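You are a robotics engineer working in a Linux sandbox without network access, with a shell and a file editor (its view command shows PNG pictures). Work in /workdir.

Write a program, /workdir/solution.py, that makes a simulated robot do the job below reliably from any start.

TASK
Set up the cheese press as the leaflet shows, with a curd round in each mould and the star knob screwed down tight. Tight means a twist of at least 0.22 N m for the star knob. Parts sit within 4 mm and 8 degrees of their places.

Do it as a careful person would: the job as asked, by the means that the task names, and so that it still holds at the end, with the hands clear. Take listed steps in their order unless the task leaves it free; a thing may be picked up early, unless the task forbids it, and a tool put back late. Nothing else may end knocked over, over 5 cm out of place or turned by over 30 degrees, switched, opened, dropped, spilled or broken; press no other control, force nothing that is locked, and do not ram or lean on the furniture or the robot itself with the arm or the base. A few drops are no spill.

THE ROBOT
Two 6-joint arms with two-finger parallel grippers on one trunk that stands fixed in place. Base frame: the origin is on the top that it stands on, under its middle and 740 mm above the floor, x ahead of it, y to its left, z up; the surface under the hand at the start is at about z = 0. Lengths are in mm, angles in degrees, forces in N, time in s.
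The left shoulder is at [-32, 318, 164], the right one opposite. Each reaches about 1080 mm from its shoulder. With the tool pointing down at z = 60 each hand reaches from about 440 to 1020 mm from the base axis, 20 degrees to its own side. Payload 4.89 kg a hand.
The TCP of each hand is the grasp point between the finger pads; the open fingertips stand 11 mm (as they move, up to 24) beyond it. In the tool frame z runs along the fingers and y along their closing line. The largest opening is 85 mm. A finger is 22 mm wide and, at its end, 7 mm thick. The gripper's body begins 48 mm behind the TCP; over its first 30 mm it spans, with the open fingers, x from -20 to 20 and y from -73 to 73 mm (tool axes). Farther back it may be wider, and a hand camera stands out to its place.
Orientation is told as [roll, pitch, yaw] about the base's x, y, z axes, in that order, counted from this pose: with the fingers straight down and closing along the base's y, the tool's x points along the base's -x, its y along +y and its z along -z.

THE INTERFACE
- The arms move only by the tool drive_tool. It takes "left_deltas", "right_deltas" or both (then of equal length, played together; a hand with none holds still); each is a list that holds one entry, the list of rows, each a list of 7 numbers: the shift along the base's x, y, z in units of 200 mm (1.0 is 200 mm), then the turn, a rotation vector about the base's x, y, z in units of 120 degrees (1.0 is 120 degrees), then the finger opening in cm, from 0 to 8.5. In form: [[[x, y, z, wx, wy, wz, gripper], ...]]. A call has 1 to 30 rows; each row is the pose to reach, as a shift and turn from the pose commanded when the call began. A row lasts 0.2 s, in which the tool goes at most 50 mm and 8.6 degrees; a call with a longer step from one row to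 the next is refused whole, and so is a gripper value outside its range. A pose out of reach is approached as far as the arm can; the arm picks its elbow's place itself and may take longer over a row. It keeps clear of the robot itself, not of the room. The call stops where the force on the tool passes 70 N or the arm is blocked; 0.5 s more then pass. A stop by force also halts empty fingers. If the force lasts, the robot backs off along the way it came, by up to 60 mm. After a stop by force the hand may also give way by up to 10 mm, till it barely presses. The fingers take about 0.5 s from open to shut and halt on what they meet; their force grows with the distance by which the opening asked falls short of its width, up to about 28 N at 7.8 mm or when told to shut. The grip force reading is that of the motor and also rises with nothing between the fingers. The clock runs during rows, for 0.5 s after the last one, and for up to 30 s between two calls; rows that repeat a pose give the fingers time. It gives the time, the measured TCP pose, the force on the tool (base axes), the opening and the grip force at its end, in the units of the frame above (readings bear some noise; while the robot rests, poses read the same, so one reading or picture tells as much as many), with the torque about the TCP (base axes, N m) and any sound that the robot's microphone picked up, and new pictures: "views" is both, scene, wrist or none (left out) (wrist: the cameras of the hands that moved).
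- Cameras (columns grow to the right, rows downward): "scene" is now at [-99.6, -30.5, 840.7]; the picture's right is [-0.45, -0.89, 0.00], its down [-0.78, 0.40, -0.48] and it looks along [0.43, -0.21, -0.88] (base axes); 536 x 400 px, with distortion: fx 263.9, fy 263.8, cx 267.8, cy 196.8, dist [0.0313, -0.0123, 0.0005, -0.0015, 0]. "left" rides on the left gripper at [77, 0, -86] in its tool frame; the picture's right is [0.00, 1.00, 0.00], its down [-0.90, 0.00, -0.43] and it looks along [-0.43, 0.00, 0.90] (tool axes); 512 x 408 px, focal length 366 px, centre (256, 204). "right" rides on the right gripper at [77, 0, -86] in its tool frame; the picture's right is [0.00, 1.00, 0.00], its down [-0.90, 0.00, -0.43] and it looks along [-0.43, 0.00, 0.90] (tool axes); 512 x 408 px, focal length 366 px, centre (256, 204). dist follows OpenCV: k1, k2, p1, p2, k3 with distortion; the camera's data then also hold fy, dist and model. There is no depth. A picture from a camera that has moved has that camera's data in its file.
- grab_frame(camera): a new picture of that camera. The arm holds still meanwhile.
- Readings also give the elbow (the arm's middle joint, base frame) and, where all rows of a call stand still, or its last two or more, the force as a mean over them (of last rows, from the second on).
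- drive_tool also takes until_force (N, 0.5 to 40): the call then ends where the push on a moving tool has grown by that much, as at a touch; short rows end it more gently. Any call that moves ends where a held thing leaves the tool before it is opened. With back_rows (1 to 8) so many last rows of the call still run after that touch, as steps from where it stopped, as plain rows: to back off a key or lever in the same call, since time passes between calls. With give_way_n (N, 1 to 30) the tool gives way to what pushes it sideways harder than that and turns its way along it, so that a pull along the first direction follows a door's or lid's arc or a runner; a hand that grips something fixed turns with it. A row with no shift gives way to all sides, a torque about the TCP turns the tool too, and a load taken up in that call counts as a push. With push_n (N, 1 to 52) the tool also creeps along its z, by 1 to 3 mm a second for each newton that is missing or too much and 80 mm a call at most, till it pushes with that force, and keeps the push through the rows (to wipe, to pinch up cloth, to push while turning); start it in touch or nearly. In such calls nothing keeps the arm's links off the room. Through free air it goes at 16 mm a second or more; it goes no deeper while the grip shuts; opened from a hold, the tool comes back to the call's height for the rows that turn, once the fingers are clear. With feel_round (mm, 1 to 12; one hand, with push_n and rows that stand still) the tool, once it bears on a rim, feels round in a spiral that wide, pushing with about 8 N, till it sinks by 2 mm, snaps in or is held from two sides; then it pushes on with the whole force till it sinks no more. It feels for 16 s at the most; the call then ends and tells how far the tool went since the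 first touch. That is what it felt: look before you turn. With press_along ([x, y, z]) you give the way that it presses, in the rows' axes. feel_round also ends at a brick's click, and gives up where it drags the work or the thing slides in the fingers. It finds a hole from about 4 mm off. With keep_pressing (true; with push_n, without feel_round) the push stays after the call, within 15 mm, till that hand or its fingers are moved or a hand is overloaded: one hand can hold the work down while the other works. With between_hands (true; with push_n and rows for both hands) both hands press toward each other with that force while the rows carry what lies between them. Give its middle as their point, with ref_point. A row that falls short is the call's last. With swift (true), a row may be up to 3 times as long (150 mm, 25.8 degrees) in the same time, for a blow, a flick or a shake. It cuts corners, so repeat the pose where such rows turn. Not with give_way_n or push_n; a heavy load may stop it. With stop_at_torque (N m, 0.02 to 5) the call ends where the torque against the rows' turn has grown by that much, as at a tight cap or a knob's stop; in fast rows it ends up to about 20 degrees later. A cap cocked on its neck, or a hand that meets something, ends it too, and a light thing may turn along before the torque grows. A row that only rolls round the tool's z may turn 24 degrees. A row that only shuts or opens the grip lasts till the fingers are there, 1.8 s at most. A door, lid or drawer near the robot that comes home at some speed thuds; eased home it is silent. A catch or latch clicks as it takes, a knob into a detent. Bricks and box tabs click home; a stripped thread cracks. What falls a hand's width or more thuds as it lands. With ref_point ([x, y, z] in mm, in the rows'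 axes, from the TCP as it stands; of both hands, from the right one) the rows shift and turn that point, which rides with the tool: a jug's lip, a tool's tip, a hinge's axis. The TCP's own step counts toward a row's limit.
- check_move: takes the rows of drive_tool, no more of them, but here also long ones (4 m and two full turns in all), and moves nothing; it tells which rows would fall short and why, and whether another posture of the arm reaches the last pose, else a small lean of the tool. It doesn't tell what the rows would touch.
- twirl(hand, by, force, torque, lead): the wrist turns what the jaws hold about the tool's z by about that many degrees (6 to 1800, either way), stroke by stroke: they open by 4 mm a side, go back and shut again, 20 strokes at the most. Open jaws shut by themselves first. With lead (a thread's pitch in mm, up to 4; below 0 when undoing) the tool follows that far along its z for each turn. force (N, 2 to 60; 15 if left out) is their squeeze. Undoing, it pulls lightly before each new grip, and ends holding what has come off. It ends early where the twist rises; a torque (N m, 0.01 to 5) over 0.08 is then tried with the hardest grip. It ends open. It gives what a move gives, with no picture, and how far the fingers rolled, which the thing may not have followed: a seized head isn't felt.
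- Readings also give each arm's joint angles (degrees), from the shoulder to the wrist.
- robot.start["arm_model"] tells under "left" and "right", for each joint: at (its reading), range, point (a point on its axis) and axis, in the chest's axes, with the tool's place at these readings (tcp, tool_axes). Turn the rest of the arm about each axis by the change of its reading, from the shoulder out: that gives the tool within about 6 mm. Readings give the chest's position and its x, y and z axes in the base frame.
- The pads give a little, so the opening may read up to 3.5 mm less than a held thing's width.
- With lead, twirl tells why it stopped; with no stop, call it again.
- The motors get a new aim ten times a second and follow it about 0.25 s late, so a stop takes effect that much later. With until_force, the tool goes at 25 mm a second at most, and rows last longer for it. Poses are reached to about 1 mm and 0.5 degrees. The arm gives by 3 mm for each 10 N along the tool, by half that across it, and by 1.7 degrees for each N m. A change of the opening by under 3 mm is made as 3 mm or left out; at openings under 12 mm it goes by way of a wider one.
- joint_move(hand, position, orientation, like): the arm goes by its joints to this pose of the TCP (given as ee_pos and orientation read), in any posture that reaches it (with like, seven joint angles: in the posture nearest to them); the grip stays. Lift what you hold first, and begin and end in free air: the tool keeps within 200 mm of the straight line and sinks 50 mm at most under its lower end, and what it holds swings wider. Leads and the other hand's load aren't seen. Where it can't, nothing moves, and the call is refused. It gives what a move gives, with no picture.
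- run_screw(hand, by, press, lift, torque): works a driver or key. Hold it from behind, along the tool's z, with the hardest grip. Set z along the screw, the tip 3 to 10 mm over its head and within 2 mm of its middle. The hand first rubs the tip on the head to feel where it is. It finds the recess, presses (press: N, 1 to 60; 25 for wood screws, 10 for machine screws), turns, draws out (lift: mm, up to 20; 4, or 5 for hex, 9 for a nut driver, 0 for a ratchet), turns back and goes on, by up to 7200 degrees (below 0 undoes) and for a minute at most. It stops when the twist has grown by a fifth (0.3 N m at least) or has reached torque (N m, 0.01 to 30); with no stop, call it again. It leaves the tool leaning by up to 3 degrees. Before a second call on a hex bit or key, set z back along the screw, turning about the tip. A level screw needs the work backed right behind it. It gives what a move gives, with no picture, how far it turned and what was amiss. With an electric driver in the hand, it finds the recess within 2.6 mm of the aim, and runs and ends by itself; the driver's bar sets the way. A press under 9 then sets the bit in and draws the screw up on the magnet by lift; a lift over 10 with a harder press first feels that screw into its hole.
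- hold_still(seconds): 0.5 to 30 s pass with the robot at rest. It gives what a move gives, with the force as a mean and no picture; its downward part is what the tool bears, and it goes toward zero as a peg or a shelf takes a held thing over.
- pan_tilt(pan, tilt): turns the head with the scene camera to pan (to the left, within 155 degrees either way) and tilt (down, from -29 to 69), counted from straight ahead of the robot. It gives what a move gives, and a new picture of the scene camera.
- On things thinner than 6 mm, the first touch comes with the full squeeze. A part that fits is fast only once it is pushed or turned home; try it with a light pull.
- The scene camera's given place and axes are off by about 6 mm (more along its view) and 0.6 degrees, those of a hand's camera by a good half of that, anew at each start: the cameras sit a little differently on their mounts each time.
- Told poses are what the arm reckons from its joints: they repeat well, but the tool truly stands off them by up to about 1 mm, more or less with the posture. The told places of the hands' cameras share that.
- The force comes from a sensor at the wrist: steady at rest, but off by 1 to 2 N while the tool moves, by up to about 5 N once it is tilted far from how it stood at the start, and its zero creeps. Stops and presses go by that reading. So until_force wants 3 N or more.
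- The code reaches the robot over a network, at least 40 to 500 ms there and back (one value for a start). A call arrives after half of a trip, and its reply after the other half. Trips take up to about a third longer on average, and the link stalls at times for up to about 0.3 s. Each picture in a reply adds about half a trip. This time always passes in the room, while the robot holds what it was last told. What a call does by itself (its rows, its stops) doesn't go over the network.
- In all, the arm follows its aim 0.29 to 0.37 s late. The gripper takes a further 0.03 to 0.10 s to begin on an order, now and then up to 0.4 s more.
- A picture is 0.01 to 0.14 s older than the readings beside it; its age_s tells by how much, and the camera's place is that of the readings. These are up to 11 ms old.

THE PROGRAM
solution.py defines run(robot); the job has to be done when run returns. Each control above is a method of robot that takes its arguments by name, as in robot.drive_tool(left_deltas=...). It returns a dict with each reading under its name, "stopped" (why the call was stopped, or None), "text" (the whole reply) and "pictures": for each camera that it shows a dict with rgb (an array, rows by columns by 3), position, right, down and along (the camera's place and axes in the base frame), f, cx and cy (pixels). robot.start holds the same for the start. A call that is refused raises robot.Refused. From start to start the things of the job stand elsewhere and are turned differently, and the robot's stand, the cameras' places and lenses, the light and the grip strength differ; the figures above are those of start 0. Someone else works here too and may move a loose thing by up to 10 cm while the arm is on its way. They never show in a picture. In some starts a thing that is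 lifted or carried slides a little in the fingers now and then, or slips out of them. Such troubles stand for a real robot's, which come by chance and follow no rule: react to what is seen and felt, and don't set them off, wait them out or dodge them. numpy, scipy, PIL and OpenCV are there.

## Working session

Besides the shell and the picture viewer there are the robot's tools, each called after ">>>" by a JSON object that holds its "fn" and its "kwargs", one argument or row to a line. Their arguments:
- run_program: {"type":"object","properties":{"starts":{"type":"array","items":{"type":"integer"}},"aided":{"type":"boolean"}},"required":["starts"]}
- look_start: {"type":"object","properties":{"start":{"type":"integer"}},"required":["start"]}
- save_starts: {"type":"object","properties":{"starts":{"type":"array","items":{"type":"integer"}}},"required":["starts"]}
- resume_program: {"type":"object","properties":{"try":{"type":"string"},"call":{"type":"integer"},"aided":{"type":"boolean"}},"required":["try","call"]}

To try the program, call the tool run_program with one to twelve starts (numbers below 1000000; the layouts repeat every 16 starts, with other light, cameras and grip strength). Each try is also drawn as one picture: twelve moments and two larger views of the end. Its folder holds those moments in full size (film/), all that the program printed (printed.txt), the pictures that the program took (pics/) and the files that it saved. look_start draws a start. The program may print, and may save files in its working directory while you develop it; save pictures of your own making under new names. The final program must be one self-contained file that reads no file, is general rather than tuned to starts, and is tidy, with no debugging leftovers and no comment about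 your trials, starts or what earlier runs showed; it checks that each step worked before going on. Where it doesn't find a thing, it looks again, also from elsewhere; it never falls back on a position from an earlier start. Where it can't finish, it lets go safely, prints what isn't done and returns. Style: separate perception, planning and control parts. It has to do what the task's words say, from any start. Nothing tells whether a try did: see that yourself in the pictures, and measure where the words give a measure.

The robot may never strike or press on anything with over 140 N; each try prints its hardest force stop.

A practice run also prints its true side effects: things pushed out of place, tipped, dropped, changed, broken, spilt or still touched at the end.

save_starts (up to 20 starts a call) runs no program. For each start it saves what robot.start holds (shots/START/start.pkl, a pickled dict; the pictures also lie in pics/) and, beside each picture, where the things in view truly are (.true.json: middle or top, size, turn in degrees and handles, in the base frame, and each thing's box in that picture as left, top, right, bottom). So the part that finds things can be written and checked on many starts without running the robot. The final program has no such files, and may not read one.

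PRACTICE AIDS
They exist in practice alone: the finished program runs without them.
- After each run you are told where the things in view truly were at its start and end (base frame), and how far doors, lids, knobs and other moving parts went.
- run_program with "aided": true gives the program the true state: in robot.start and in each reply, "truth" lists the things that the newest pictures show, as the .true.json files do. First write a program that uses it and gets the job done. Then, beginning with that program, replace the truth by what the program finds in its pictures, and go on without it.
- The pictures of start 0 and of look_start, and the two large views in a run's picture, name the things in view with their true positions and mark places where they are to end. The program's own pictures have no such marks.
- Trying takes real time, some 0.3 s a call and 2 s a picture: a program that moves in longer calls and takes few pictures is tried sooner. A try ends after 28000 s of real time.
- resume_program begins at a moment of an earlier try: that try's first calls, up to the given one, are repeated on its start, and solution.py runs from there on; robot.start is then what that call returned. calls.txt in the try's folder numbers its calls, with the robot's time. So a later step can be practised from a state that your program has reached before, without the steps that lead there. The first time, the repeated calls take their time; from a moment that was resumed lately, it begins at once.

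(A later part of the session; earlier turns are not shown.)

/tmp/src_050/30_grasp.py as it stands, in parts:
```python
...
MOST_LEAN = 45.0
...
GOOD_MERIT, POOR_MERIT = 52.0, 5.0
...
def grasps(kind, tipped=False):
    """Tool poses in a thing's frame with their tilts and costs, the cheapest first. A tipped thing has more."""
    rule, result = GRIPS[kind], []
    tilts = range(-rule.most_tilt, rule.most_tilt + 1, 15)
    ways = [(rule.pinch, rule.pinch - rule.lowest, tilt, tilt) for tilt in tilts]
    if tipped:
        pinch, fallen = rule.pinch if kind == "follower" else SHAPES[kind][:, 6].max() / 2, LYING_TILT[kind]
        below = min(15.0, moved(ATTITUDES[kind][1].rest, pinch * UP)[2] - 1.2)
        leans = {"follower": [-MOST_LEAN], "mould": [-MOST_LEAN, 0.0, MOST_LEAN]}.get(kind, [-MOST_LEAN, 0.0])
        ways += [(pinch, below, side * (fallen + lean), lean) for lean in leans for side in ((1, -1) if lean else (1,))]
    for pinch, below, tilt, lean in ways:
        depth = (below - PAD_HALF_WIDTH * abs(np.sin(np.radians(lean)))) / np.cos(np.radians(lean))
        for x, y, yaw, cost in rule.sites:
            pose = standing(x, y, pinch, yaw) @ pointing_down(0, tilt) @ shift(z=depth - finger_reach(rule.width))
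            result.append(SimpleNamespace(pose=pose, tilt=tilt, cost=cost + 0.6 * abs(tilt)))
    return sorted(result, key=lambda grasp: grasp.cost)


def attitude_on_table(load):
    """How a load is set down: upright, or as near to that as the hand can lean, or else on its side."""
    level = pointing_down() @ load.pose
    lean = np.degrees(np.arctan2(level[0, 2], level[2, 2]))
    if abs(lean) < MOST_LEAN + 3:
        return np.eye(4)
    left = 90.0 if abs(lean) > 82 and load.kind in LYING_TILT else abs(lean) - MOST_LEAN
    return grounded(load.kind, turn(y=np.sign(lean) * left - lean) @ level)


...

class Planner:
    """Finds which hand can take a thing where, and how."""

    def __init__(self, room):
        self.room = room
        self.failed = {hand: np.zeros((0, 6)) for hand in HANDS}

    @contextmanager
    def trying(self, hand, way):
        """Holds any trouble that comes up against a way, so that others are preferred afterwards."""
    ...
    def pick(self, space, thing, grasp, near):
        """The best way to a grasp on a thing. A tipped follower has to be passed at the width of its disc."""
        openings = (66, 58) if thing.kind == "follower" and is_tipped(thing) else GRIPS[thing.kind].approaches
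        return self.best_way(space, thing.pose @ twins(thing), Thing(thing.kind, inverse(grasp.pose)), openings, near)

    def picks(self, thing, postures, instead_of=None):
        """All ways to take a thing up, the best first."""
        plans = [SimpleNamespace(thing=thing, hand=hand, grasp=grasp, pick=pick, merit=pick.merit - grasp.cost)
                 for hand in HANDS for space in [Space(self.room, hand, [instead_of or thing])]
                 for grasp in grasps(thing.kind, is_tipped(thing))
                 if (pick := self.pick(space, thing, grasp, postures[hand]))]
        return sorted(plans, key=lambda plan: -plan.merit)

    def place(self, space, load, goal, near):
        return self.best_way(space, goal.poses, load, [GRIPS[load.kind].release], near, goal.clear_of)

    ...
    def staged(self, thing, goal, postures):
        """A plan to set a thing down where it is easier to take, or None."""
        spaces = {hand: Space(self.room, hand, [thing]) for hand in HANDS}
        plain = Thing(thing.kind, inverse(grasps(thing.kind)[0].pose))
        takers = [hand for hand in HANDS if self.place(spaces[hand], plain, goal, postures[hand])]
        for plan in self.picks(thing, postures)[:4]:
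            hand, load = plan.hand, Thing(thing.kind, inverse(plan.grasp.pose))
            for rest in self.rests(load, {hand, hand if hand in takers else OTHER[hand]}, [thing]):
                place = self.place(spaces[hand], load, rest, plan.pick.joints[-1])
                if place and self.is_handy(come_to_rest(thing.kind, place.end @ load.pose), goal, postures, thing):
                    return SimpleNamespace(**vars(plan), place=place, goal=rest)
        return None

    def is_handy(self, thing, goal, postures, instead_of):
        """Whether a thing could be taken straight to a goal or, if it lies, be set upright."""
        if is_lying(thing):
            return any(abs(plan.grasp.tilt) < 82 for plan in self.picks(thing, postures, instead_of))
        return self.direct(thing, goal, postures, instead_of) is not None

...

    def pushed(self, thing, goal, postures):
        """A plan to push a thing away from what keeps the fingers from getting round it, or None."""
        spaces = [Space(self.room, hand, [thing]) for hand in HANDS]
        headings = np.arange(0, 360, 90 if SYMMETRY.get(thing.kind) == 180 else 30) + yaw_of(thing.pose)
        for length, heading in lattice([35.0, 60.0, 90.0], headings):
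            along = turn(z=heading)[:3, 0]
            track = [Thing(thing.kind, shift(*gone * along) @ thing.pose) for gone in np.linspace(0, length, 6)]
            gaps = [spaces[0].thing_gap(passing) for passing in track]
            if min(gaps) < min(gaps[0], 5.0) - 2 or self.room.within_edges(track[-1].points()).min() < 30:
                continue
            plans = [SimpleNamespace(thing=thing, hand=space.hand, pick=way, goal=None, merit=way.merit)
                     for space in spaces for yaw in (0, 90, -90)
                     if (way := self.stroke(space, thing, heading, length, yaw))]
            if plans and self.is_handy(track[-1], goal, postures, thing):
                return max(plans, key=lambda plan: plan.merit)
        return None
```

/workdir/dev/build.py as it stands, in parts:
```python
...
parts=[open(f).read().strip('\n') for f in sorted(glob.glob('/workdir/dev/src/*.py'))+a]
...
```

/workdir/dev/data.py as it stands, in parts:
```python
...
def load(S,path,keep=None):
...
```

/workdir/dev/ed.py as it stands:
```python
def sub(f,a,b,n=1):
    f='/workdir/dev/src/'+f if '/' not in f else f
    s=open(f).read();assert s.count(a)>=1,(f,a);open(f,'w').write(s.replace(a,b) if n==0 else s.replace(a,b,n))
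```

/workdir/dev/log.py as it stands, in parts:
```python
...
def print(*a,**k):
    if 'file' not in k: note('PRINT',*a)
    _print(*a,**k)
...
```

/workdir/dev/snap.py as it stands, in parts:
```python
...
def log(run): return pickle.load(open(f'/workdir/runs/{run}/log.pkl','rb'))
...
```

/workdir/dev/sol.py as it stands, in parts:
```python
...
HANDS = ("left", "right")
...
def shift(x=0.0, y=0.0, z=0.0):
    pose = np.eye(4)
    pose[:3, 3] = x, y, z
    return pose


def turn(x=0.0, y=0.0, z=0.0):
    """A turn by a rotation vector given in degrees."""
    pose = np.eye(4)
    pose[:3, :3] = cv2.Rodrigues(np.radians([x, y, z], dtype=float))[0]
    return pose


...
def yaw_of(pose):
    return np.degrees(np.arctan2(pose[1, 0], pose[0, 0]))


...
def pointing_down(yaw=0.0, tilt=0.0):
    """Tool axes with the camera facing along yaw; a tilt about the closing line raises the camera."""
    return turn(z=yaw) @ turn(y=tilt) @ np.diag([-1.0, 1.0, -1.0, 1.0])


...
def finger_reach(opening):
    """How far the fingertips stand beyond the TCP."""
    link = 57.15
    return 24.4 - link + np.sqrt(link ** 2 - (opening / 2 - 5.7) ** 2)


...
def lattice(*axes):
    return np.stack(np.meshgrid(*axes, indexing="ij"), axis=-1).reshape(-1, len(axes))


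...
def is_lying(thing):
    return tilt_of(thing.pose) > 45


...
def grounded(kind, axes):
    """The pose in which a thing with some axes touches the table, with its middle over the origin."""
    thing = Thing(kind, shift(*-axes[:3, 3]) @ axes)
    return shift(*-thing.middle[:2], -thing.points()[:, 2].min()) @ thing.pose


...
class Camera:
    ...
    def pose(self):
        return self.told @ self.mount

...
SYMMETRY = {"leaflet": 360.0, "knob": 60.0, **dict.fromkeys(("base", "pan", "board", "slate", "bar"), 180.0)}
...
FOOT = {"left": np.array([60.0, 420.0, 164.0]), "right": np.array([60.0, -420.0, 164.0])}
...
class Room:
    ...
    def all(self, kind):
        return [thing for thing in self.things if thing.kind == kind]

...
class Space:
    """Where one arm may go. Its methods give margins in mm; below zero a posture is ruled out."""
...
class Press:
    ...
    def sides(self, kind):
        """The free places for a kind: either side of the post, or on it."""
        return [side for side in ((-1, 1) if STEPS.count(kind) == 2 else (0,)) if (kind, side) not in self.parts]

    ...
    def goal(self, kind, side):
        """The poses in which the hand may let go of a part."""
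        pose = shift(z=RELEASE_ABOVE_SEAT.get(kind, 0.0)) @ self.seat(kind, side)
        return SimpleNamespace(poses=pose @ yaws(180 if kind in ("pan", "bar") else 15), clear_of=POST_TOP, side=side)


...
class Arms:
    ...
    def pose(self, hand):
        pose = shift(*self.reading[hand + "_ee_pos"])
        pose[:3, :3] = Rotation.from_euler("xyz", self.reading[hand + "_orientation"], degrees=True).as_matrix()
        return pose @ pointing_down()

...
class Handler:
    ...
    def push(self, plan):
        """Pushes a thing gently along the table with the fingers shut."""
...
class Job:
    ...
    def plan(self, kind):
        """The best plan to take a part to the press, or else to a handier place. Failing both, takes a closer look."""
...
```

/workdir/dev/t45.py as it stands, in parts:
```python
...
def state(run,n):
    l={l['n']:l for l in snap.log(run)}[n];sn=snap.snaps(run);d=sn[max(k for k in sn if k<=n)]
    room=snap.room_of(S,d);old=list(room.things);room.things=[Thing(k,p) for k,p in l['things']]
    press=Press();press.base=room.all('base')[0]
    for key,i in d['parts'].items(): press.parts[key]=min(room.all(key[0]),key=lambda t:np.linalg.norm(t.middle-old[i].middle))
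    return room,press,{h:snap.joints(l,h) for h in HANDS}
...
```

```bash
cd /workdir/dev; export OMP_NUM_THREADS=1 OPENBLAS_NUM_THREADS=1; python3 - <<'E'
from ed import sub
sub('src/30_grasp.py','''            result.append(SimpleNamespace(pose=pose, tilt=tilt, cost=cost + 0.6 * abs(tilt)))
    return sorted''','''            result.append(SimpleNamespace(pose=pose, tilt=tilt, cost=cost + 0.6 * abs(tilt)))
    if tipped and kind == "curd":
        by_its_ends = shift(z=23.0) @ turn(x=90) @ pointing_down() @ shift(z=12.0 - finger_reach(rule.width))
        result.append(SimpleNamespace(pose=by_its_ends, tilt=90.0, cost=70.0))
    return sorted''')
sub('src/30_grasp.py','''    lean = np.degrees(np.arctan2(level[0, 2], level[2, 2]))
    if abs(lean) < MOST_LEAN + 3:
''','''    lean = np.degrees(np.arctan2(level[0, 2], level[2, 2]))
    if abs(level[1, 2]) > 0.9:  # held by its ends
        return grounded(load.kind, level)
    if abs(lean) < MOST_LEAN + 3:
''')
sub('src/30_grasp.py','''                    return SimpleNamespace(**vars(plan), place=place, goal=rest)
''','''                    plan.place, plan.goal, plan.merit = place, rest, plan.pick.merit - plan.grasp.cost / 3
                    return plan
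''')
sub('src/30_grasp.py','''    def pushed(self, thing, goal, postures):
        """A plan to push a thing away from what keeps the fingers from getting round it, or None."""
        spaces = [Space(self.room, hand, [thing]) for hand in HANDS]
        headings = np.arange(0, 360, 90 if SYMMETRY.get(thing.kind) == 180 else 30) + yaw_of(thing.pose)
        for length, heading in lattice([35.0, 60.0, 90.0], headings):
            along = turn(z=heading)[:3, 0]
''','''    def pushed(self, thing, goal, postures):
        """A plan to push a thing away from what keeps the fingers from getting round it, or None."""
        spaces, found = [Space(self.room, hand, [thing]) for hand in HANDS], []
        for length, heading in pushes(thing):
            along = turn(z=heading)[:3, 0]
''')
sub('src/30_grasp.py','''            if plans and self.is_handy(track[-1], goal, postures, thing):
                return max(plans, key=lambda plan: plan.merit)
        return None
''','''            picks = self.picks(track[-1], postures, thing) if plans else []
            if picks:
                ease = max(plan.pick.merit - plan.grasp.cost / 3 for plan in picks)
                found.append((ease, max(plans, key=lambda plan: plan.merit)))
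                if ease > 2 * POOR_MERIT:
                    break
        return max(found, key=lambda pair: pair[0])[1] if found else None
''')
sub('src/30_grasp.py','''class Planner:
''','''def pushes(thing):
    """Lengths and headings to push a thing along: first the short ones, and those that lead away from an arm's foot."""
    def cost(push):
        end = thing.middle + push[0] * turn(z=push[1])[:3, 0]
        return 1.2 * push[0] - min(250.0, *(np.linalg.norm((end - foot)[:2]) for foot in FOOT.values()))

    axis = thing.pose[:2, 2 if is_lying(thing) else 0]
    headings = np.arange(0, 360, 90 if SYMMETRY.get(thing.kind) == 180 else 30) + np.degrees(np.arctan2(*axis[::-1]))
    return sorted(lattice([35.0, 60.0, 90.0], headings), key=cost)


class Planner:
''')
E
python3 build.py -o sol.py; cat > t46.py <<'E'
import sys,time
from t45 import *
for a in sys.argv[1:]:
    run,n,kind=a.split(':');room,press,post=state(run,int(n))
    t=[t for t in room.all(kind) if t not in press.parts.values()][0];pl=Planner(room);goal=press.goal(kind,press.sides(kind)[0])
    print(a,t.middle,[(p.hand,p.grasp.tilt,p.grasp.cost,round(p.pick.merit)) for p in pl.picks(t,post)])
    for way in (pl.direct,pl.staged,pl.pushed):
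        t0=time.time();p=way(t,goal,post)
        print('  ',way.__name__,p and (p.hand,round(p.merit),getattr(p,'grasp',None) and (p.grasp.tilt,p.grasp.cost),getattr(p.pick,'push',None),p.goal and p.place.end[:3,3]),round(time.time()-t0,1))
E
python3 t46.py 050_start91:203:curd 050_start91:211:curd 050_start91:217:curd 050_start91:223:curd 050_start91:242:curd 049_start99:314:spring 049_start99:320:spring 2>&1 | cut -c1-200
```

```text
050_start91:203:curd [ -29. -245.   24.] [('left', 90.0, 54.0, 38), ('left', 90.0, 70.0, 38), ('right', 90.0, 70.0, 14)]
   direct None 0.3
   staged ('left', 20, (90.0, 54.0), None, array([350., 110.,  30.])) 1.0
   pushed ('left', 12, None, array([-1., 46.,  0.]), None) 0.4
050_start91:211:curd [ -41. -268.   24.] [('right', -45.0, 27.0, 13), ('left', 90.0, 54.0, 38), ('left', 90.0, 70.0, 37), ('right', 90.0, 70.0, 14)]
   direct None 0.5
   staged ('right', 4, (-45.0, 27.0), None, array([343., 114.,  31.])) 0.8
   pushed ('left', 12, None, array([-44.,  14.,   0.]), None) 0.5
050_start91:217:curd [ -52. -302.   24.] [('left', 90.0, 54.0, 30), ('left', 90.0, 70.0, 33), ('right', -45.0, 27.0, -12), ('right', 90.0, 70.0, 14)]
   direct None 0.5
   staged ('left', 12, (90.0, 54.0), None, array([350., 110.,  30.])) 1.0
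   pushed ('left', 12, None, array([16., 43.,  0.]), None) 0.5
050_start91:223:curd [ -64. -333.   24.] [('left', 45.0, 27.0, 16), ('left', -45.0, 27.0, 16), ('left', 90.0, 70.0, 30), ('right', 90.0, 70.0, 13)]
   direct None 0.5
   staged ('left', 7, (45.0, 27.0), None, array([350., 102.,  31.])) 0.8
   pushed ('left', 12, None, array([36., 28.,  0.]), None) 0.9
050_start91:242:curd [ -14. -301.   23.] [('left', 90.0, 70.0, 33), ('right', 90.0, 70.0, 15)]
   direct None 0.3
   staged ('left', 10, (90.0, 70.0), None, array([350., 110.,  33.])) 1.0
   pushed ('left', 12, None, array([45., -7.,  0.]), None) 1.6
Traceback (most recent call last):
  File "/workdir/dev/t46.py", line 4, in <module>
    run,n,kind=a.split(':');room,press,post=state(run,int(n))
                                            ~~~~~^^^^^^^^^^^^
  File "/workdir/dev/t45.py", line 5, in state
    l={l['n']:l for l in snap.log(run)}[n];sn=snap.snaps(run);d=sn[max(k for k in sn if k<=n)]
      ~~~~~~~~~~~~~~~~~~~~~~~~~~~~~~~~~^^^
KeyError: 314
```

```bash
cd /workdir/dev; export OMP_NUM_THREADS=1 OPENBLAS_NUM_THREADS=1; python3 - <<'E'
from ed import sub
sub('src/30_grasp.py','''                    plan.place, plan.goal, plan.merit = place, rest, plan.pick.merit - plan.grasp.cost / 3
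                    return plan
''','''                    return SimpleNamespace(**vars(plan), place=place, goal=rest)
''')
sub('src/30_grasp.py','''        """All ways to take a thing up, the best first."""
        plans = [SimpleNamespace(thing=thing, hand=hand, grasp=grasp, pick=pick, merit=pick.merit - grasp.cost)
''','''        """All ways to take a thing up, the best first. As it is only to be moved, an odd grasp matters less."""
        plans = [SimpleNamespace(thing=thing, hand=hand, grasp=grasp, pick=pick, merit=pick.merit - grasp.cost / 3)
''')
sub('src/30_grasp.py','''            if picks:
                ease = max(plan.pick.merit - plan.grasp.cost / 3 for plan in picks)
                found.append((ease, max(plans, key=lambda plan: plan.merit)))
                if ease > 2 * POOR_MERIT:
                    break
''','''            if picks:
                found.append((picks[0].merit, max(plans, key=lambda plan: plan.merit)))
                if picks[0].merit > 3 * POOR_MERIT:
                    break
''')
sub('src/30_grasp.py','''    def pushed(self, thing, goal, postures):''','''    def pushed(self, thing, _goal, postures):''')
E
python3 build.py -o sol.py; python3 - <<'E'
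import snap
print([(l['n'],l['tag']) for l in snap.log('049_start99') if 305<l['n']<330])
E
python3 t46.py 050_start91:203:curd 050_start91:211:curd 050_start91:217:curd 050_start91:223:curd 050_start91:242:curd 049_start99:310:spring 049_start99:323:spring 2>&1 | cut -c1-200; python3 t9.py 0 3 14 10 | cut -c1-250
```

```text
[(307, 'confirm'), (310, 'reach'), (312, 'reach'), (318, 'reach'), (324, 'reach'), (327, 'reach')]
050_start91:203:curd [ -29. -245.   24.] [('left', 90.0, 54.0, 38), ('left', 90.0, 70.0, 38), ('right', 90.0, 70.0, 14)]
   direct None 0.3
   staged ('left', 20, (90.0, 54.0), None, array([350., 110.,  30.])) 0.9
   pushed ('left', 12, None, array([-1., 46.,  0.]), None) 0.4
050_start91:211:curd [ -41. -268.   24.] [('left', 90.0, 54.0, 38), ('left', 90.0, 70.0, 37), ('right', -45.0, 27.0, 13), ('right', 90.0, 70.0, 14)]
   direct None 0.4
   staged ('left', 20, (90.0, 54.0), None, array([350., 110.,  30.])) 1.0
   pushed ('left', 12, None, array([-44.,  14.,   0.]), None) 0.5
050_start91:217:curd [ -52. -302.   24.] [('left', 90.0, 54.0, 30), ('left', 90.0, 70.0, 33), ('right', 90.0, 70.0, 14), ('right', -45.0, 27.0, -12)]
   direct None 0.5
   staged ('left', 12, (90.0, 54.0), None, array([350., 110.,  30.])) 1.1
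   pushed ('left', 12, None, array([16., 43.,  0.]), None) 0.6
050_start91:223:curd [ -64. -333.   24.] [('left', 45.0, 27.0, 16), ('left', 90.0, 70.0, 30), ('left', -45.0, 27.0, 16), ('right', 90.0, 70.0, 13)]
   direct None 0.6
   staged ('left', 7, (45.0, 27.0), None, array([350., 102.,  31.])) 0.9
   pushed ('left', 12, None, array([36., 28.,  0.]), None) 3.9
050_start91:242:curd [ -14. -301.   23.] [('left', 90.0, 70.0, 33), ('right', 90.0, 70.0, 15)]
   direct None 0.4
   staged ('left', 10, (90.0, 70.0), None, array([350., 110.,  33.])) 1.1
   pushed ('left', 12, None, array([45., -7.,  0.]), None) 1.9
049_start99:310:spring [ 405. -422.   14.] [('right', 0, 0.0, 23), ('right', 15, 9.0, 22), ('right', -15, 9.0, 22), ('right', 30, 18.0, 21), ('right', -30, 18.0, 20), ('left', -15, 9.0, 15), ('left', 
   direct ('right', 43, (0, 0.0), None, array([ 271., -222.,  161.])) 3.6
   staged ('right', 23, (0, 0.0), None, array([ 410., -130.,   32.])) 6.1
   pushed None 0.5
Traceback (most recent call last):
  File "/workdir/dev/t46.py", line 4, in <module>
    run,n,kind=a.split(':');room,press,post=state(run,int(n))
                                            ~~~~~^^^^^^^^^^^^
  File "/workdir/dev/t45.py", line 5, in state
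    l={l['n']:l for l in snap.log(run)}[n];sn=snap.snaps(run);d=sn[max(k for k in sn if k<=n)]
      ~~~~~~~~~~~~~~~~~~~~~~~~~~~~~~~~~^^^
KeyError: 323
0 8s pan:Lc0/86[30;7;52] mou:L[20;9;66] mou:L[30;9;63] cur:R[30;20;69] cur:R[12;20;65] fol:L[30;16;73] fol:R[30;20;70] bar:Lc0[30;8;63] spr:L[22;5;58] was:R15[12;9;39] kno:R15[2;30;14]>L[30;18;73]
3 7s pan:Lc0/86[12;7;53] mou:L[30;9;68] mou:L[30;9;65] cur:R[30;20;71] cur:R[30;20;64] fol:L[30;19;72] fol:R[30;16;67] bar:Lc24[30;12;27] spr:R-45.0[3;5;10] was:R[13;9;66] kno:R[30;18;70]
14 8s pan:Lc0[30;7;58] mou:L[30;9;63] mou:R[30;9;60] cur:R[30;20;62] cur:L-15[7;12;43] fol:L[30;20;72] fol:R[30;20;71] bar:Lc0[30;8;64] spr:R-45.0[6;5;17] was:L[12;9;64] kno:R[30;18;67]
10 9s pan:Rc0[30;7;56] mou:L[30;9;67] mou:L[30;9;64] cur:R[30;20;71] cur:L[9;20;63] fol:L[20;20;73] fol:R[30;20;63] bar:Lc0[18;8;66] spr:L-30/49[11;5;31] was:R[21;9;64] kno:L[24;18;64]
```

```bash
cd /workdir; ls; ls dev dev/src; wc dev/src/*
```

```text
dev
pics
runs
shots
solution.py
start0
view
dev:
aid.py
aid_truth.py
build.py
cal10.pkl
cal15.pkl
cal8.pkl
cam.py
cy.py
data.py
e_orbit.py
e_survey.py
ed.py
fake.py
kin0.py
layouts.py
log.py
mkmid.py
mkresume.py
mktruth.py
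mont.py
n.sh
ov.py
probe.py
show.py
snap.py
sol.py
solution_021.py
src
t1.py
t10.py
t11.py
t12.py
t13.py
t14.py
t15.py
t16.py
t17.py
t18.py
t19.py
t2.py
t20.py
t21.py
t21b.py
t22.py
t23.py
t24.py
t25.py
t26.py
t27.py
t28.py
t29.py
t3.py
t30.py
t31.py
t32.py
t33.py
t34.py
t35.py
t36.py
t37.py
t38.py
t39.py
t4.py
t40.py
t41.py
t42.py
t43.py
t44.py
t45.py
t46.py
t5.py
t6.py
t7.py
t8.py
t9.py
tmp.py
v.py
x.sh
xctl.py
xg.sh
xlib.py

dev/src:
00_head.py
05_shapes.py
10_view.py
12_fit.py
14_search.py
16_stock.py
20_kin.py
25_room.py
27_survey.py
30_grasp.py
32_press.py
40_control.py
45_moves.py
50_scout.py
55_handle.py
60_job.py
    95    370   2990 dev/src/00_head.py
   176   1047   8042 dev/src/05_shapes.py
   172    966   8339 dev/src/10_view.py
   131    911   7156 dev/src/12_fit.py
   203   1448  11689 dev/src/14_search.py
   313   2149  17202 dev/src/16_stock.py
   129    943   6767 dev/src/20_kin.py
   190   1166  10126 dev/src/25_room.py
    88    583   5180 dev/src/27_survey.py
   262   1819  14929 dev/src/30_grasp.py
    45    251   2126 dev/src/32_press.py
   112    550   5681 dev/src/40_control.py
    72    385   3681 dev/src/45_moves.py
    89    414   4410 dev/src/50_scout.py
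   289   1523  14339 dev/src/55_handle.py
   136    566   5870 dev/src/60_job.py
  2502  15091 128527 total
```

```bash
cd /workdir/dev; cat src/00_head.py src/30_grasp.py src/60_job.py
```

```text
"""Sets up the cheese press as its leaflet shows."""
from contextlib import contextmanager, suppress
from functools import cached_property
from types import SimpleNamespace
from typing import NamedTuple

import cv2
import numpy as np
from numpy.linalg import inv as inverse
from scipy import ndimage
from scipy.optimize import linprog
from scipy.sparse.csgraph import dijkstra
from scipy.spatial import cKDTree
from scipy.spatial.transform import Rotation

HANDS = ("left", "right")
OTHER = {"left": "right", "right": "left"}
UP = np.array([0.0, 0.0, 1.0])
WIDE_OPEN = 85.0


class Trouble(Exception):
    """A step did not go as planned."""


class FellShort(Trouble):
    """An arm did not get to where it was sent."""


# =============================================================================
# GEOMETRY: poses are 4 x 4 matrices in the base frame, in mm
# =============================================================================

def dot(a, b):
    return np.einsum("...i,...i->...", a, b)


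def unit(v):
    return v / np.sqrt(dot(v, v))[..., None]


def wrapped(degrees, period=360.0):
    return (degrees + period / 2) % period - period / 2


def shift(x=0.0, y=0.0, z=0.0):
    pose = np.eye(4)
    pose[:3, 3] = x, y, z
    return pose


def turn(x=0.0, y=0.0, z=0.0):
    """A turn by a rotation vector given in degrees."""
    pose = np.eye(4)
    pose[:3, :3] = cv2.Rodrigues(np.radians([x, y, z], dtype=float))[0]
    return pose


def turn_between(start, end):
    """The rotation vector, in degrees and base axes, that takes one pose's axes to another's."""
    return Rotation.from_matrix(end[..., :3, :3] @ np.swapaxes(start[..., :3, :3], -1, -2)).as_rotvec(degrees=True)


def moved(pose, points):
    if pose.ndim == 2:
        return (np.reshape(points, (-1, 3)) @ pose[:3, :3].T + pose[:3, 3]).reshape(np.shape(points))
    return np.einsum("...ij,...j->...i", pose[..., :3, :3], points) + pose[..., :3, 3]


def standing(x, y, z=0.0, yaw=0.0):
    return shift(x, y, z) @ turn(z=yaw)


def yaw_of(pose):
    return np.degrees(np.arctan2(pose[1, 0], pose[0, 0]))


def tilt_of(pose):
    return np.degrees(np.arccos(np.clip(pose[2, 2], -1, 1)))


def pointing_down(yaw=0.0, tilt=0.0):
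    """Tool axes with the camera facing along yaw; a tilt about the closing line raises the camera."""
    return turn(z=yaw) @ turn(y=tilt) @ np.diag([-1.0, 1.0, -1.0, 1.0])


def steps_between(start, end, length=45.0, angle=8.0):
    """Evenly spaced poses along the straight way from one pose (left out) to another."""
    travel, swing = end[:3, 3] - start[:3, 3], turn_between(start, end)
    count = int(max(1, np.ceil(np.linalg.norm(travel) / length), np.ceil(np.linalg.norm(swing) / angle)))
    shares = np.arange(1, count + 1)[:, None] / count
    poses = np.tile(np.eye(4), (count, 1, 1))
    poses[:, :3, :3] = Rotation.from_rotvec(shares * swing, degrees=True).as_matrix() @ start[:3, :3]
    poses[:, :3, 3] = start[:3, 3] + shares * travel
    return poses
# =============================================================================
# PLANNING: grasps, and the ways to and from them
# =============================================================================

class Grip(NamedTuple):
    """How a kind of thing is held."""
    width: float  # its width between the pads
    pinch: float  # the height on it about which the hand may tilt
    lowest: float  # how low on it the pads go
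    approaches: tuple  # openings with which to come down on it, the roomiest first
    hold: float  # the opening asked while it is held
    release: float  # the opening that lets it go
    most_tilt: int
    sites: tuple = ((0, 0, 0, 0),)  # the x, y and yaw of the hand on it, each with a cost


PAN_SITES = ([(-32, y, 0, 0) for y in (-44.85, 44.85)] + [(32, y, 0, 8) for y in (-44.85, 44.85)]
             + [(x, 0, 90, 25) for x in (-99.8, 99.8)])
BAR_SITES = [(0, 0, 0, 0), (-30, 0, 0, 14), (-64, 0, 0, 24), (64, 0, 0, 28)]
GRIPS = {"pan": Grip(2.3, 15, 5.5, (8,), 0, 8, 15, PAN_SITES),
         "mould": Grip(58, 46, 32, (76, 66), 50, 67, 45),
         "curd": Grip(48, 42, 36, (68, 57), 43, 57, 15),
         "follower": Grip(24, 28, 14, (42, 32), 14, 36, 45),
         "bar": Grip(34, 12, 6, (48, 41), 24, 44, 45, BAR_SITES),
         "spring": Grip(19, 21, 8, (34, 26), 11, 29, 45),
         "washer": Grip(28, 8, 1.8, (42, 35), 18, 36, 15),
         "knob": Grip(45, 16, 4, (62, 54), 35, 56, 30)}
PAD_HALF_WIDTH = 11.0
MOST_LEAN = 45.0
WAY_SHARES = np.array([0.0, 0.07, 0.17, 0.32, 0.52, 0.75, 1.0])
GOOD_MERIT, POOR_MERIT = 52.0, 5.0
RUN_UP = 11.0
STRETCHED_ELBOW = 26.0


def grasps(kind, tipped=False):
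    """Tool poses in a thing's frame with their tilts and costs, the cheapest first. A tipped thing has more."""
    rule, result = GRIPS[kind], []
    tilts = range(-rule.most_tilt, rule.most_tilt + 1, 15)
    ways = [(rule.pinch, rule.pinch - rule.lowest, tilt, tilt) for tilt in tilts]
    if tipped:
        pinch, fallen = rule.pinch if kind == "follower" else SHAPES[kind][:, 6].max() / 2, LYING_TILT[kind]
        below = min(15.0, moved(ATTITUDES[kind][1].rest, pinch * UP)[2] - 1.2)
        leans = {"follower": [-MOST_LEAN], "mould": [-MOST_LEAN, 0.0, MOST_LEAN]}.get(kind, [-MOST_LEAN, 0.0])
        ways += [(pinch, below, side * (fallen + lean), lean) for lean in leans for side in ((1, -1) if lean else (1,))]
    for pinch, below, tilt, lean in ways:
        depth = (below - PAD_HALF_WIDTH * abs(np.sin(np.radians(lean)))) / np.cos(np.radians(lean))
        for x, y, yaw, cost in rule.sites:
            pose = standing(x, y, pinch, yaw) @ pointing_down(0, tilt) @ shift(z=depth - finger_reach(rule.width))
            result.append(SimpleNamespace(pose=pose, tilt=tilt, cost=cost + 0.6 * abs(tilt)))
    if tipped and kind == "curd":
        by_its_ends = shift(z=23.0) @ turn(x=90) @ pointing_down() @ shift(z=12.0 - finger_reach(rule.width))
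        result.append(SimpleNamespace(pose=by_its_ends, tilt=90.0, cost=70.0))
    return sorted(result, key=lambda grasp: grasp.cost)


def attitude_on_table(load):
    """How a load is set down: upright, or as near to that as the hand can lean, or else on its side."""
    level = pointing_down() @ load.pose
    lean = np.degrees(np.arctan2(level[0, 2], level[2, 2]))
    if abs(level[1, 2]) > 0.9:  # held by its ends
        return grounded(load.kind, level)
    if abs(lean) < MOST_LEAN + 3:
        return np.eye(4)
    left = 90.0 if abs(lean) > 82 and load.kind in LYING_TILT else abs(lean) - MOST_LEAN
    return grounded(load.kind, turn(y=np.sign(lean) * left - lean) @ level)


def come_to_rest(kind, pose):
    """A thing as it stands once it has been let go on the table."""
    thing = Thing(kind, pose)
    return thing if is_lying(thing) else Thing(kind, standing(*pose[:2, 3], 0.0, yaw_of(pose)))


def yaws(step):
    return np.array([turn(z=yaw) for yaw in np.arange(0, 360, step)])


def twins(thing):
    """Turns of a thing's frame that leave it looking the same."""
    turns = yaws(SYMMETRY.get(thing.kind, 15))
    if is_tipped(thing) and thing.kind in REVERSIBLE:
        return np.vstack([turns, end_for_end(thing.kind) @ turns])
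    return turns


def exits(end, load, clear_of=None):
    """Straight moves, with their costs, from a grasp into free air. They lie in the plane between the fingers.

    Off a thing that reaches up to a given height, the move is upright.
    """
    *ends, radius = load.capsule()
    lowest = moved(end, np.array(ends))[:, 2].min() - radius
    rise = max((clear_of or LOW_TRAVEL) + 12 - lowest, LOW_TRAVEL + 32 - end[2, 3])
    if clear_of:
        return [(rise * UP, 0.0)]
    closing = end[:3, 1]
    up = unit(UP - closing * closing[2])
    ahead = np.cross(closing, up)
    lean = np.round(np.degrees(np.arctan2(-end[:3, 2] @ ahead, -end[:3, 2] @ up)))
    angles = {0.0, lean, *np.clip([lean - 35, lean + 35], -50, 50)}
    return [(rise / up[2] * (up + np.tan(np.radians(angle)) * ahead), 0.25 * abs(angle)) for angle in angles]


def pushes(thing):
    """Lengths and headings to push a thing along: first the short ones, and those that lead away from an arm's foot."""
    def cost(push):
        end = thing.middle + push[0] * turn(z=push[1])[:3, 0]
        return 1.2 * push[0] - min(250.0, *(np.linalg.norm((end - foot)[:2]) for foot in FOOT.values()))

    axis = thing.pose[:2, 2 if is_lying(thing) else 0]
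    headings = np.arange(0, 360, 90 if SYMMETRY.get(thing.kind) == 180 else 30) + np.degrees(np.arctan2(*axis[::-1]))
    return sorted(lattice([35.0, 60.0, 90.0], headings), key=cost)


class Planner:
    """Finds which hand can take a thing where, and how."""

    def __init__(self, room):
        self.room = room
        self.failed = {hand: np.zeros((0, 6)) for hand in HANDS}

    @contextmanager
    def trying(self, hand, way):
        """Holds any trouble that comes up against a way, so that others are preferred afterwards."""
        try:
            yield
        except Trouble:
            self.failed[hand] = np.vstack([self.failed[hand], way.joints[0]])
            raise

    def distrust(self, hand, joints):
        return 16 * (joint_distance(joints, self.failed[hand]) < 120).sum(axis=-1)

    def best_way(self, space, poses, load, openings, near, clear_of=None):
        """The best straight way between free air and the grasp of a load in one of some poses, or None."""
        ends = poses @ inverse(load.pose)
        level = (np.abs(ends[:, 2, 1]) < 0.6) & (ends[:, 2, 2] < -0.65)
        ways = [SimpleNamespace(end=end, out=out, cost=cost + 40 * end[2, 1] ** 2)
                for end in ends[level] for out, cost in exits(end, load, clear_of)]
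        if not ways:
            return None
        tools = np.array([[shift(*(share * way.out)) @ way.end for share in WAY_SHARES] for way in ways])
        joints = joint_angles(space.hand, tools).reshape(len(ways), -1, 6)
        rows = np.flatnonzero(within_limits(joints).all(axis=1))
        if not len(rows):
            return None
        margins = space.way_margins(joints[rows], openings[0], load)
        hopes = margins / 2 + 24 - joint_distance(joints[rows, -1], near) / 150 - [ways[row].cost for row in rows]
        hopes -= (STRETCHED_ELBOW - joints[rows, :, 2].min(axis=1)).clip(0) + 1.5 * (10 - margins).clip(0)
        hopes -= self.distrust(space.hand, joints[rows, :1])
        best = None
        for hope, row in sorted(zip(hopes[margins > 0], rows[margins > 0]), reverse=True):
            if best and hope <= best.merit:
                break
            hope -= 4 * snag_depth(ways[row].end, ways[row].out, load)
            for opening, cost in zip(openings, (0, 10)):
                if best and hope - cost <= best.merit:
                    break
                gap = space.hand_gap(tools[row], hand_slabs(GRIPS[load.kind].width, opening))
                if gap > 1.5 and not clear_of:
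                    gap = min(gap, 2 * space.load_gap(ways[row].end, ways[row].out, load))
                merit = hope - cost - 2 * max(0.0, 12 - gap)
                if gap > 1.5 and (best is None or merit > best.merit):
                    best = SimpleNamespace(**vars(ways[row]), joints=joints[row], opening=opening, merit=merit, gap=gap)
        return best

    def pick(self, space, thing, grasp, near):
        """The best way to a grasp on a thing. A tipped follower has to be passed at the width of its disc."""
        openings = (66, 58) if thing.kind == "follower" and is_tipped(thing) else GRIPS[thing.kind].approaches
        return self.best_way(space, thing.pose @ twins(thing), Thing(thing.kind, inverse(grasp.pose)), openings, near)

    def picks(self, thing, postures, instead_of=None):
        """All ways to take a thing up, the best first. As it is only to be moved, an odd grasp matters less."""
        plans = [SimpleNamespace(thing=thing, hand=hand, grasp=grasp, pick=pick, merit=pick.merit - grasp.cost / 3)
                 for hand in HANDS for space in [Space(self.room, hand, [instead_of or thing])]
                 for grasp in grasps(thing.kind, is_tipped(thing))
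                 if (pick := self.pick(space, thing, grasp, postures[hand]))]
        return sorted(plans, key=lambda plan: -plan.merit)

    def place(self, space, load, goal, near):
        return self.best_way(space, goal.poses, load, [GRIPS[load.kind].release], near, goal.clear_of)

    def direct(self, thing, goal, postures, instead_of=None):
        """The best plan to take a thing straight to a goal, or None."""
        spaces, best = [Space(self.room, hand, [instead_of or thing]) for hand in HANDS], None
        for grasp in grasps(thing.kind, is_tipped(thing)):
            if best and best.merit > GOOD_MERIT - grasp.cost + 8 * (grasp.cost == best.grasp.cost):
                break
            for space in spaces if thing.kind != "knob" or not grasp.tilt else ():
                pick = self.pick(space, thing, grasp, postures[space.hand])
                place = pick and self.place(space, Thing(thing.kind, inverse(grasp.pose)), goal, pick.joints[-1])
                if place and (best is None or pick.merit + place.merit - grasp.cost > best.merit):
                    best = SimpleNamespace(thing=thing, hand=space.hand, grasp=grasp, pick=pick, place=place, goal=goal,
                                           merit=pick.merit + place.merit - grasp.cost)
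        return best

    def rests(self, load, hands, without=()):
        """Goals on the bare table with room for a load, the handiest for some hands first."""
        spots, size = at_height(self.room.bare_cells, 0.0), SKINS[load.kind][:, 0].max()
        room = cKDTree(self.room.obstacles(without).data[:, :2]).query(spots[:, :2])[0]
        room = np.minimum(room, self.room.within_edges(spots).min(axis=1) - 30) - size
        reaches = np.array([np.linalg.norm((spots - FOOT[hand])[:, :2], axis=1) for hand in hands])
        costs = (np.abs(reaches - 560) - 180).clip(0).sum(axis=0) + 3 * (70 - room).clip(0)
        costs += 0.15 * np.linalg.norm(spots - self.room.all("base")[0].pose[:3, 3], axis=1)
        order = np.argsort(costs)
        return [SimpleNamespace(poses=shift(*spot) @ yaws(15) @ attitude_on_table(load), clear_of=None, side=None)
                for spot in spots[order][room[order] > 15][:12]]

    def staged(self, thing, goal, postures):
        """A plan to set a thing down where it is easier to take, or None."""
        spaces = {hand: Space(self.room, hand, [thing]) for hand in HANDS}
        plain = Thing(thing.kind, inverse(grasps(thing.kind)[0].pose))
        takers = [hand for hand in HANDS if self.place(spaces[hand], plain, goal, postures[hand])]
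        for plan in self.picks(thing, postures)[:4]:
            hand, load = plan.hand, Thing(thing.kind, inverse(plan.grasp.pose))
            for rest in self.rests(load, {hand, hand if hand in takers else OTHER[hand]}, [thing]):
                place = self.place(spaces[hand], load, rest, plan.pick.joints[-1])
                if place and self.is_handy(come_to_rest(thing.kind, place.end @ load.pose), goal, postures, thing):
                    return SimpleNamespace(**vars(plan), place=place, goal=rest)
        return None

    def is_handy(self, thing, goal, postures, instead_of):
        """Whether a thing could be taken straight to a goal or, if it lies, be set upright."""
        if is_lying(thing):
            return any(abs(plan.grasp.tilt) < 82 for plan in self.picks(thing, postures, instead_of))
        return self.direct(thing, goal, postures, instead_of) is not None

    def stroke(self, space, thing, heading, length, yaw):
        """The way down behind a thing for shut fingers that then push it some length along a heading, or None."""
        along, points = turn(z=heading)[:3, 0], thing.points()
        start = thing.middle - along * (dot(thing.middle - points, along).max() + RUN_UP + PAD_HALF_WIDTH)
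        end = shift(*start[:2], points[:, 2].min() + 3 + finger_reach(0.0)) @ pointing_down(heading + yaw)
        way = SimpleNamespace(end=end, out=(LOW_TRAVEL + 50 - end[2, 3]) * UP, push=(length + RUN_UP) * along,
                              opening=0.0)
        tools = np.array([shift(*(push + share * way.out)) @ end
                          for push in np.linspace(way.push, 0, 4) for share in WAY_SHARES[::2]])
        joints = joint_angles(space.hand, tools)
        if not within_limits(joints).all() or space.way_margins(joints[None], 0.0)[0] < 0:
            return None
        way.joints, way.gap = joints[-4:], space.hand_gap(tools, hand_slabs(0.0))
        way.merit = min(way.gap, 12.0) - self.distrust(space.hand, way.joints[0])
        return way if way.gap > 1.5 else None

    def pushed(self, thing, _goal, postures):
        """A plan to push a thing away from what keeps the fingers from getting round it, or None."""
        spaces, found = [Space(self.room, hand, [thing]) for hand in HANDS], []
        for length, heading in pushes(thing):
            along = turn(z=heading)[:3, 0]
            track = [Thing(thing.kind, shift(*gone * along) @ thing.pose) for gone in np.linspace(0, length, 6)]
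            gaps = [spaces[0].thing_gap(passing) for passing in track]
            if min(gaps) < min(gaps[0], 5.0) - 2 or self.room.within_edges(track[-1].points()).min() < 30:
                continue
            plans = [SimpleNamespace(thing=thing, hand=space.hand, pick=way, goal=None, merit=way.merit)
                     for space in spaces for yaw in (0, 90, -90)
                     if (way := self.stroke(space, thing, heading, length, yaw))]
            picks = self.picks(track[-1], postures, thing) if plans else []
            if picks:
                found.append((picks[0].merit, max(plans, key=lambda plan: plan.merit)))
                if picks[0].merit > 3 * POOR_MERIT:
                    break
        return max(found, key=lambda pair: pair[0])[1] if found else None
# =============================================================================
# THE JOB
# =============================================================================

ATTEMPTS, SEARCHES = 20, 4


class Job:
    """Sets up the press, step by step."""

    def __init__(self, robot):
        self.arms, self.press, self.vain_searches = Arms(robot), Press(), 0
        self.room = self.mover = self.planner = self.scout = self.handler = self.fitter = None

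    def prepare(self):
        """Finds the table and everything on it, and where the hands' cameras sit."""
        overviews = [self.arms.view("scene")]
        for hand in HANDS:
            pose = self.arms.pose(hand)
            self.arms.line(hand, shift(z=max(0.0, 340 - pose[2, 3])) @ pose)
        overviews += [self.arms.look_round(pan, 55) for pan in (-60, 55)]
        self.equip(Room(find_table(overviews)))
        self.scout.survey(overviews)
        if not self.room.all("base"):
            raise Trouble("the press base was not found")
        for hand in HANDS[::-1]:
            self.scout.calibrate(hand)
        self.press.base = self.room.all("base")[0]

    def equip(self, room):
        self.room, self.mover, self.planner = room, Mover(self.arms, room), Planner(room)
        self.scout, self.handler = Scout(self.arms, self.mover), Handler(self.arms, self.mover, self.planner)
        self.fitter = Fitter(self.handler, self.scout, self.press)

    def loose(self, kind):
        """The parts of a kind that lie on the table. What has gone missing is looked for first."""
        def known():
            return [thing for thing in self.room.all(kind) if thing not in self.press.parts.values()]

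        if self.handler.last_loss or not known():
            place, hand = self.handler.last_loss or (self.press.base.middle, HANDS[0])
            self.handler.last_loss = None
            self.scout.find(place, hand)
        self.vain_searches = 0 if known() else self.vain_searches + 1
        if not known():
            self.press.in_doubt = True
            raise Trouble(f"the {kind} was not found")
        return known()

    def plan(self, kind):
        """The best plan to take a part to the press, or else to a handier place. Failing both, takes a closer look."""
        parts, postures = self.loose(kind), {hand: self.arms.joints(hand) for hand in HANDS}
        tasks = [(part, self.press.goal(kind, side)) for part in parts for side in self.press.sides(kind)]
        plans = []
        for way in (self.planner.direct, self.planner.staged, self.planner.pushed):
            if all(plan.merit < POOR_MERIT for plan in plans):
                plans += [plan for part, goal in tasks if (plan := way(part, goal, postures))]
        if plans:
            return max(plans, key=lambda plan: plan.merit)
        for part in parts:
            views = self.scout.close_views(part)
            if not views or not locate(part, views, self.room.things):
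                self.handler.forget(HANDS[0], part)
        raise Trouble(f"no hand can take the {kind} as it was seen")

    def deliver(self, plan):
        """Takes a gripped part to its goal. Tells whether it then sits in the press."""
        handler, hand, kind, side = self.handler, plan.hand, plan.thing.kind, plan.goal.side
        for _ in range(3):
            with reporting():
                handler.come_out(hand)
                handler.check_load(hand)
                if side is None:
                    handler.set_down(hand, [plan.goal, *self.planner.rests(self.mover.load[hand], [hand])])
                    return False
                self.fitter.insert(hand, side)
            if not self.mover.load[hand] or self.press.in_doubt:
                break
        if self.mover.load[hand] or side is None:
            return False
        handler.come_out(hand)
        place = self.arms.pose(hand)[:3, 3]
        seated = self.fitter.confirm(hand, kind, side)
        handler.last_loss = None if seated else (place, hand)
        return seated

    def step(self, kind):
        """Fits one part of a kind."""
        for _ in range(ATTEMPTS):
            with reporting():
                for hand in HANDS:
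                    self.handler.free(hand)
                if self.press.in_doubt and self.fitter.recheck_press(kind):
                    return
                plan = self.plan(kind)
                note("plan", kind, plan.hand, *((plan.grasp.tilt, plan.goal.side) if plan.goal else ("push", plan.pick.push)), round(plan.pick.gap), round(plan.merit))
                with self.planner.trying(plan.hand, plan.pick):
                    taken = self.handler.take(plan) if plan.goal else self.handler.push(plan)
                if taken and self.deliver(plan):
                    return
            if self.vain_searches == SEARCHES:
                break
        raise Trouble(f"the {kind} could not be fitted")

    def do(self):
        self.prepare()
        for kind in STEPS[len(self.press.parts):]:
            self.step(kind)

    def withdraw(self):
        """Sets down whatever is still held, and raises the hands clear of the work."""
        for hand in HANDS if self.handler else ():
            for _ in range(3):
                with reporting():
                    self.handler.free(hand)
                    self.mover.lift_clear(hand)
                    break


@contextmanager
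def reporting():
    """Prints any trouble that comes up, and carries on."""
    try:
        yield
    except Trouble as trouble:
        print(f"Setback: {trouble}.")


def run(robot):
    job = Job(robot)
    try:
        job.do()
        print("The press is set up and its knob is tight.")
    except Exception as trouble:  # whatever went wrong, the hands have to let go safely
        print(f"Stopped: {trouble}. Not done: {', '.join(STEPS[len(job.press.parts):])}.")
    job.withdraw()
```

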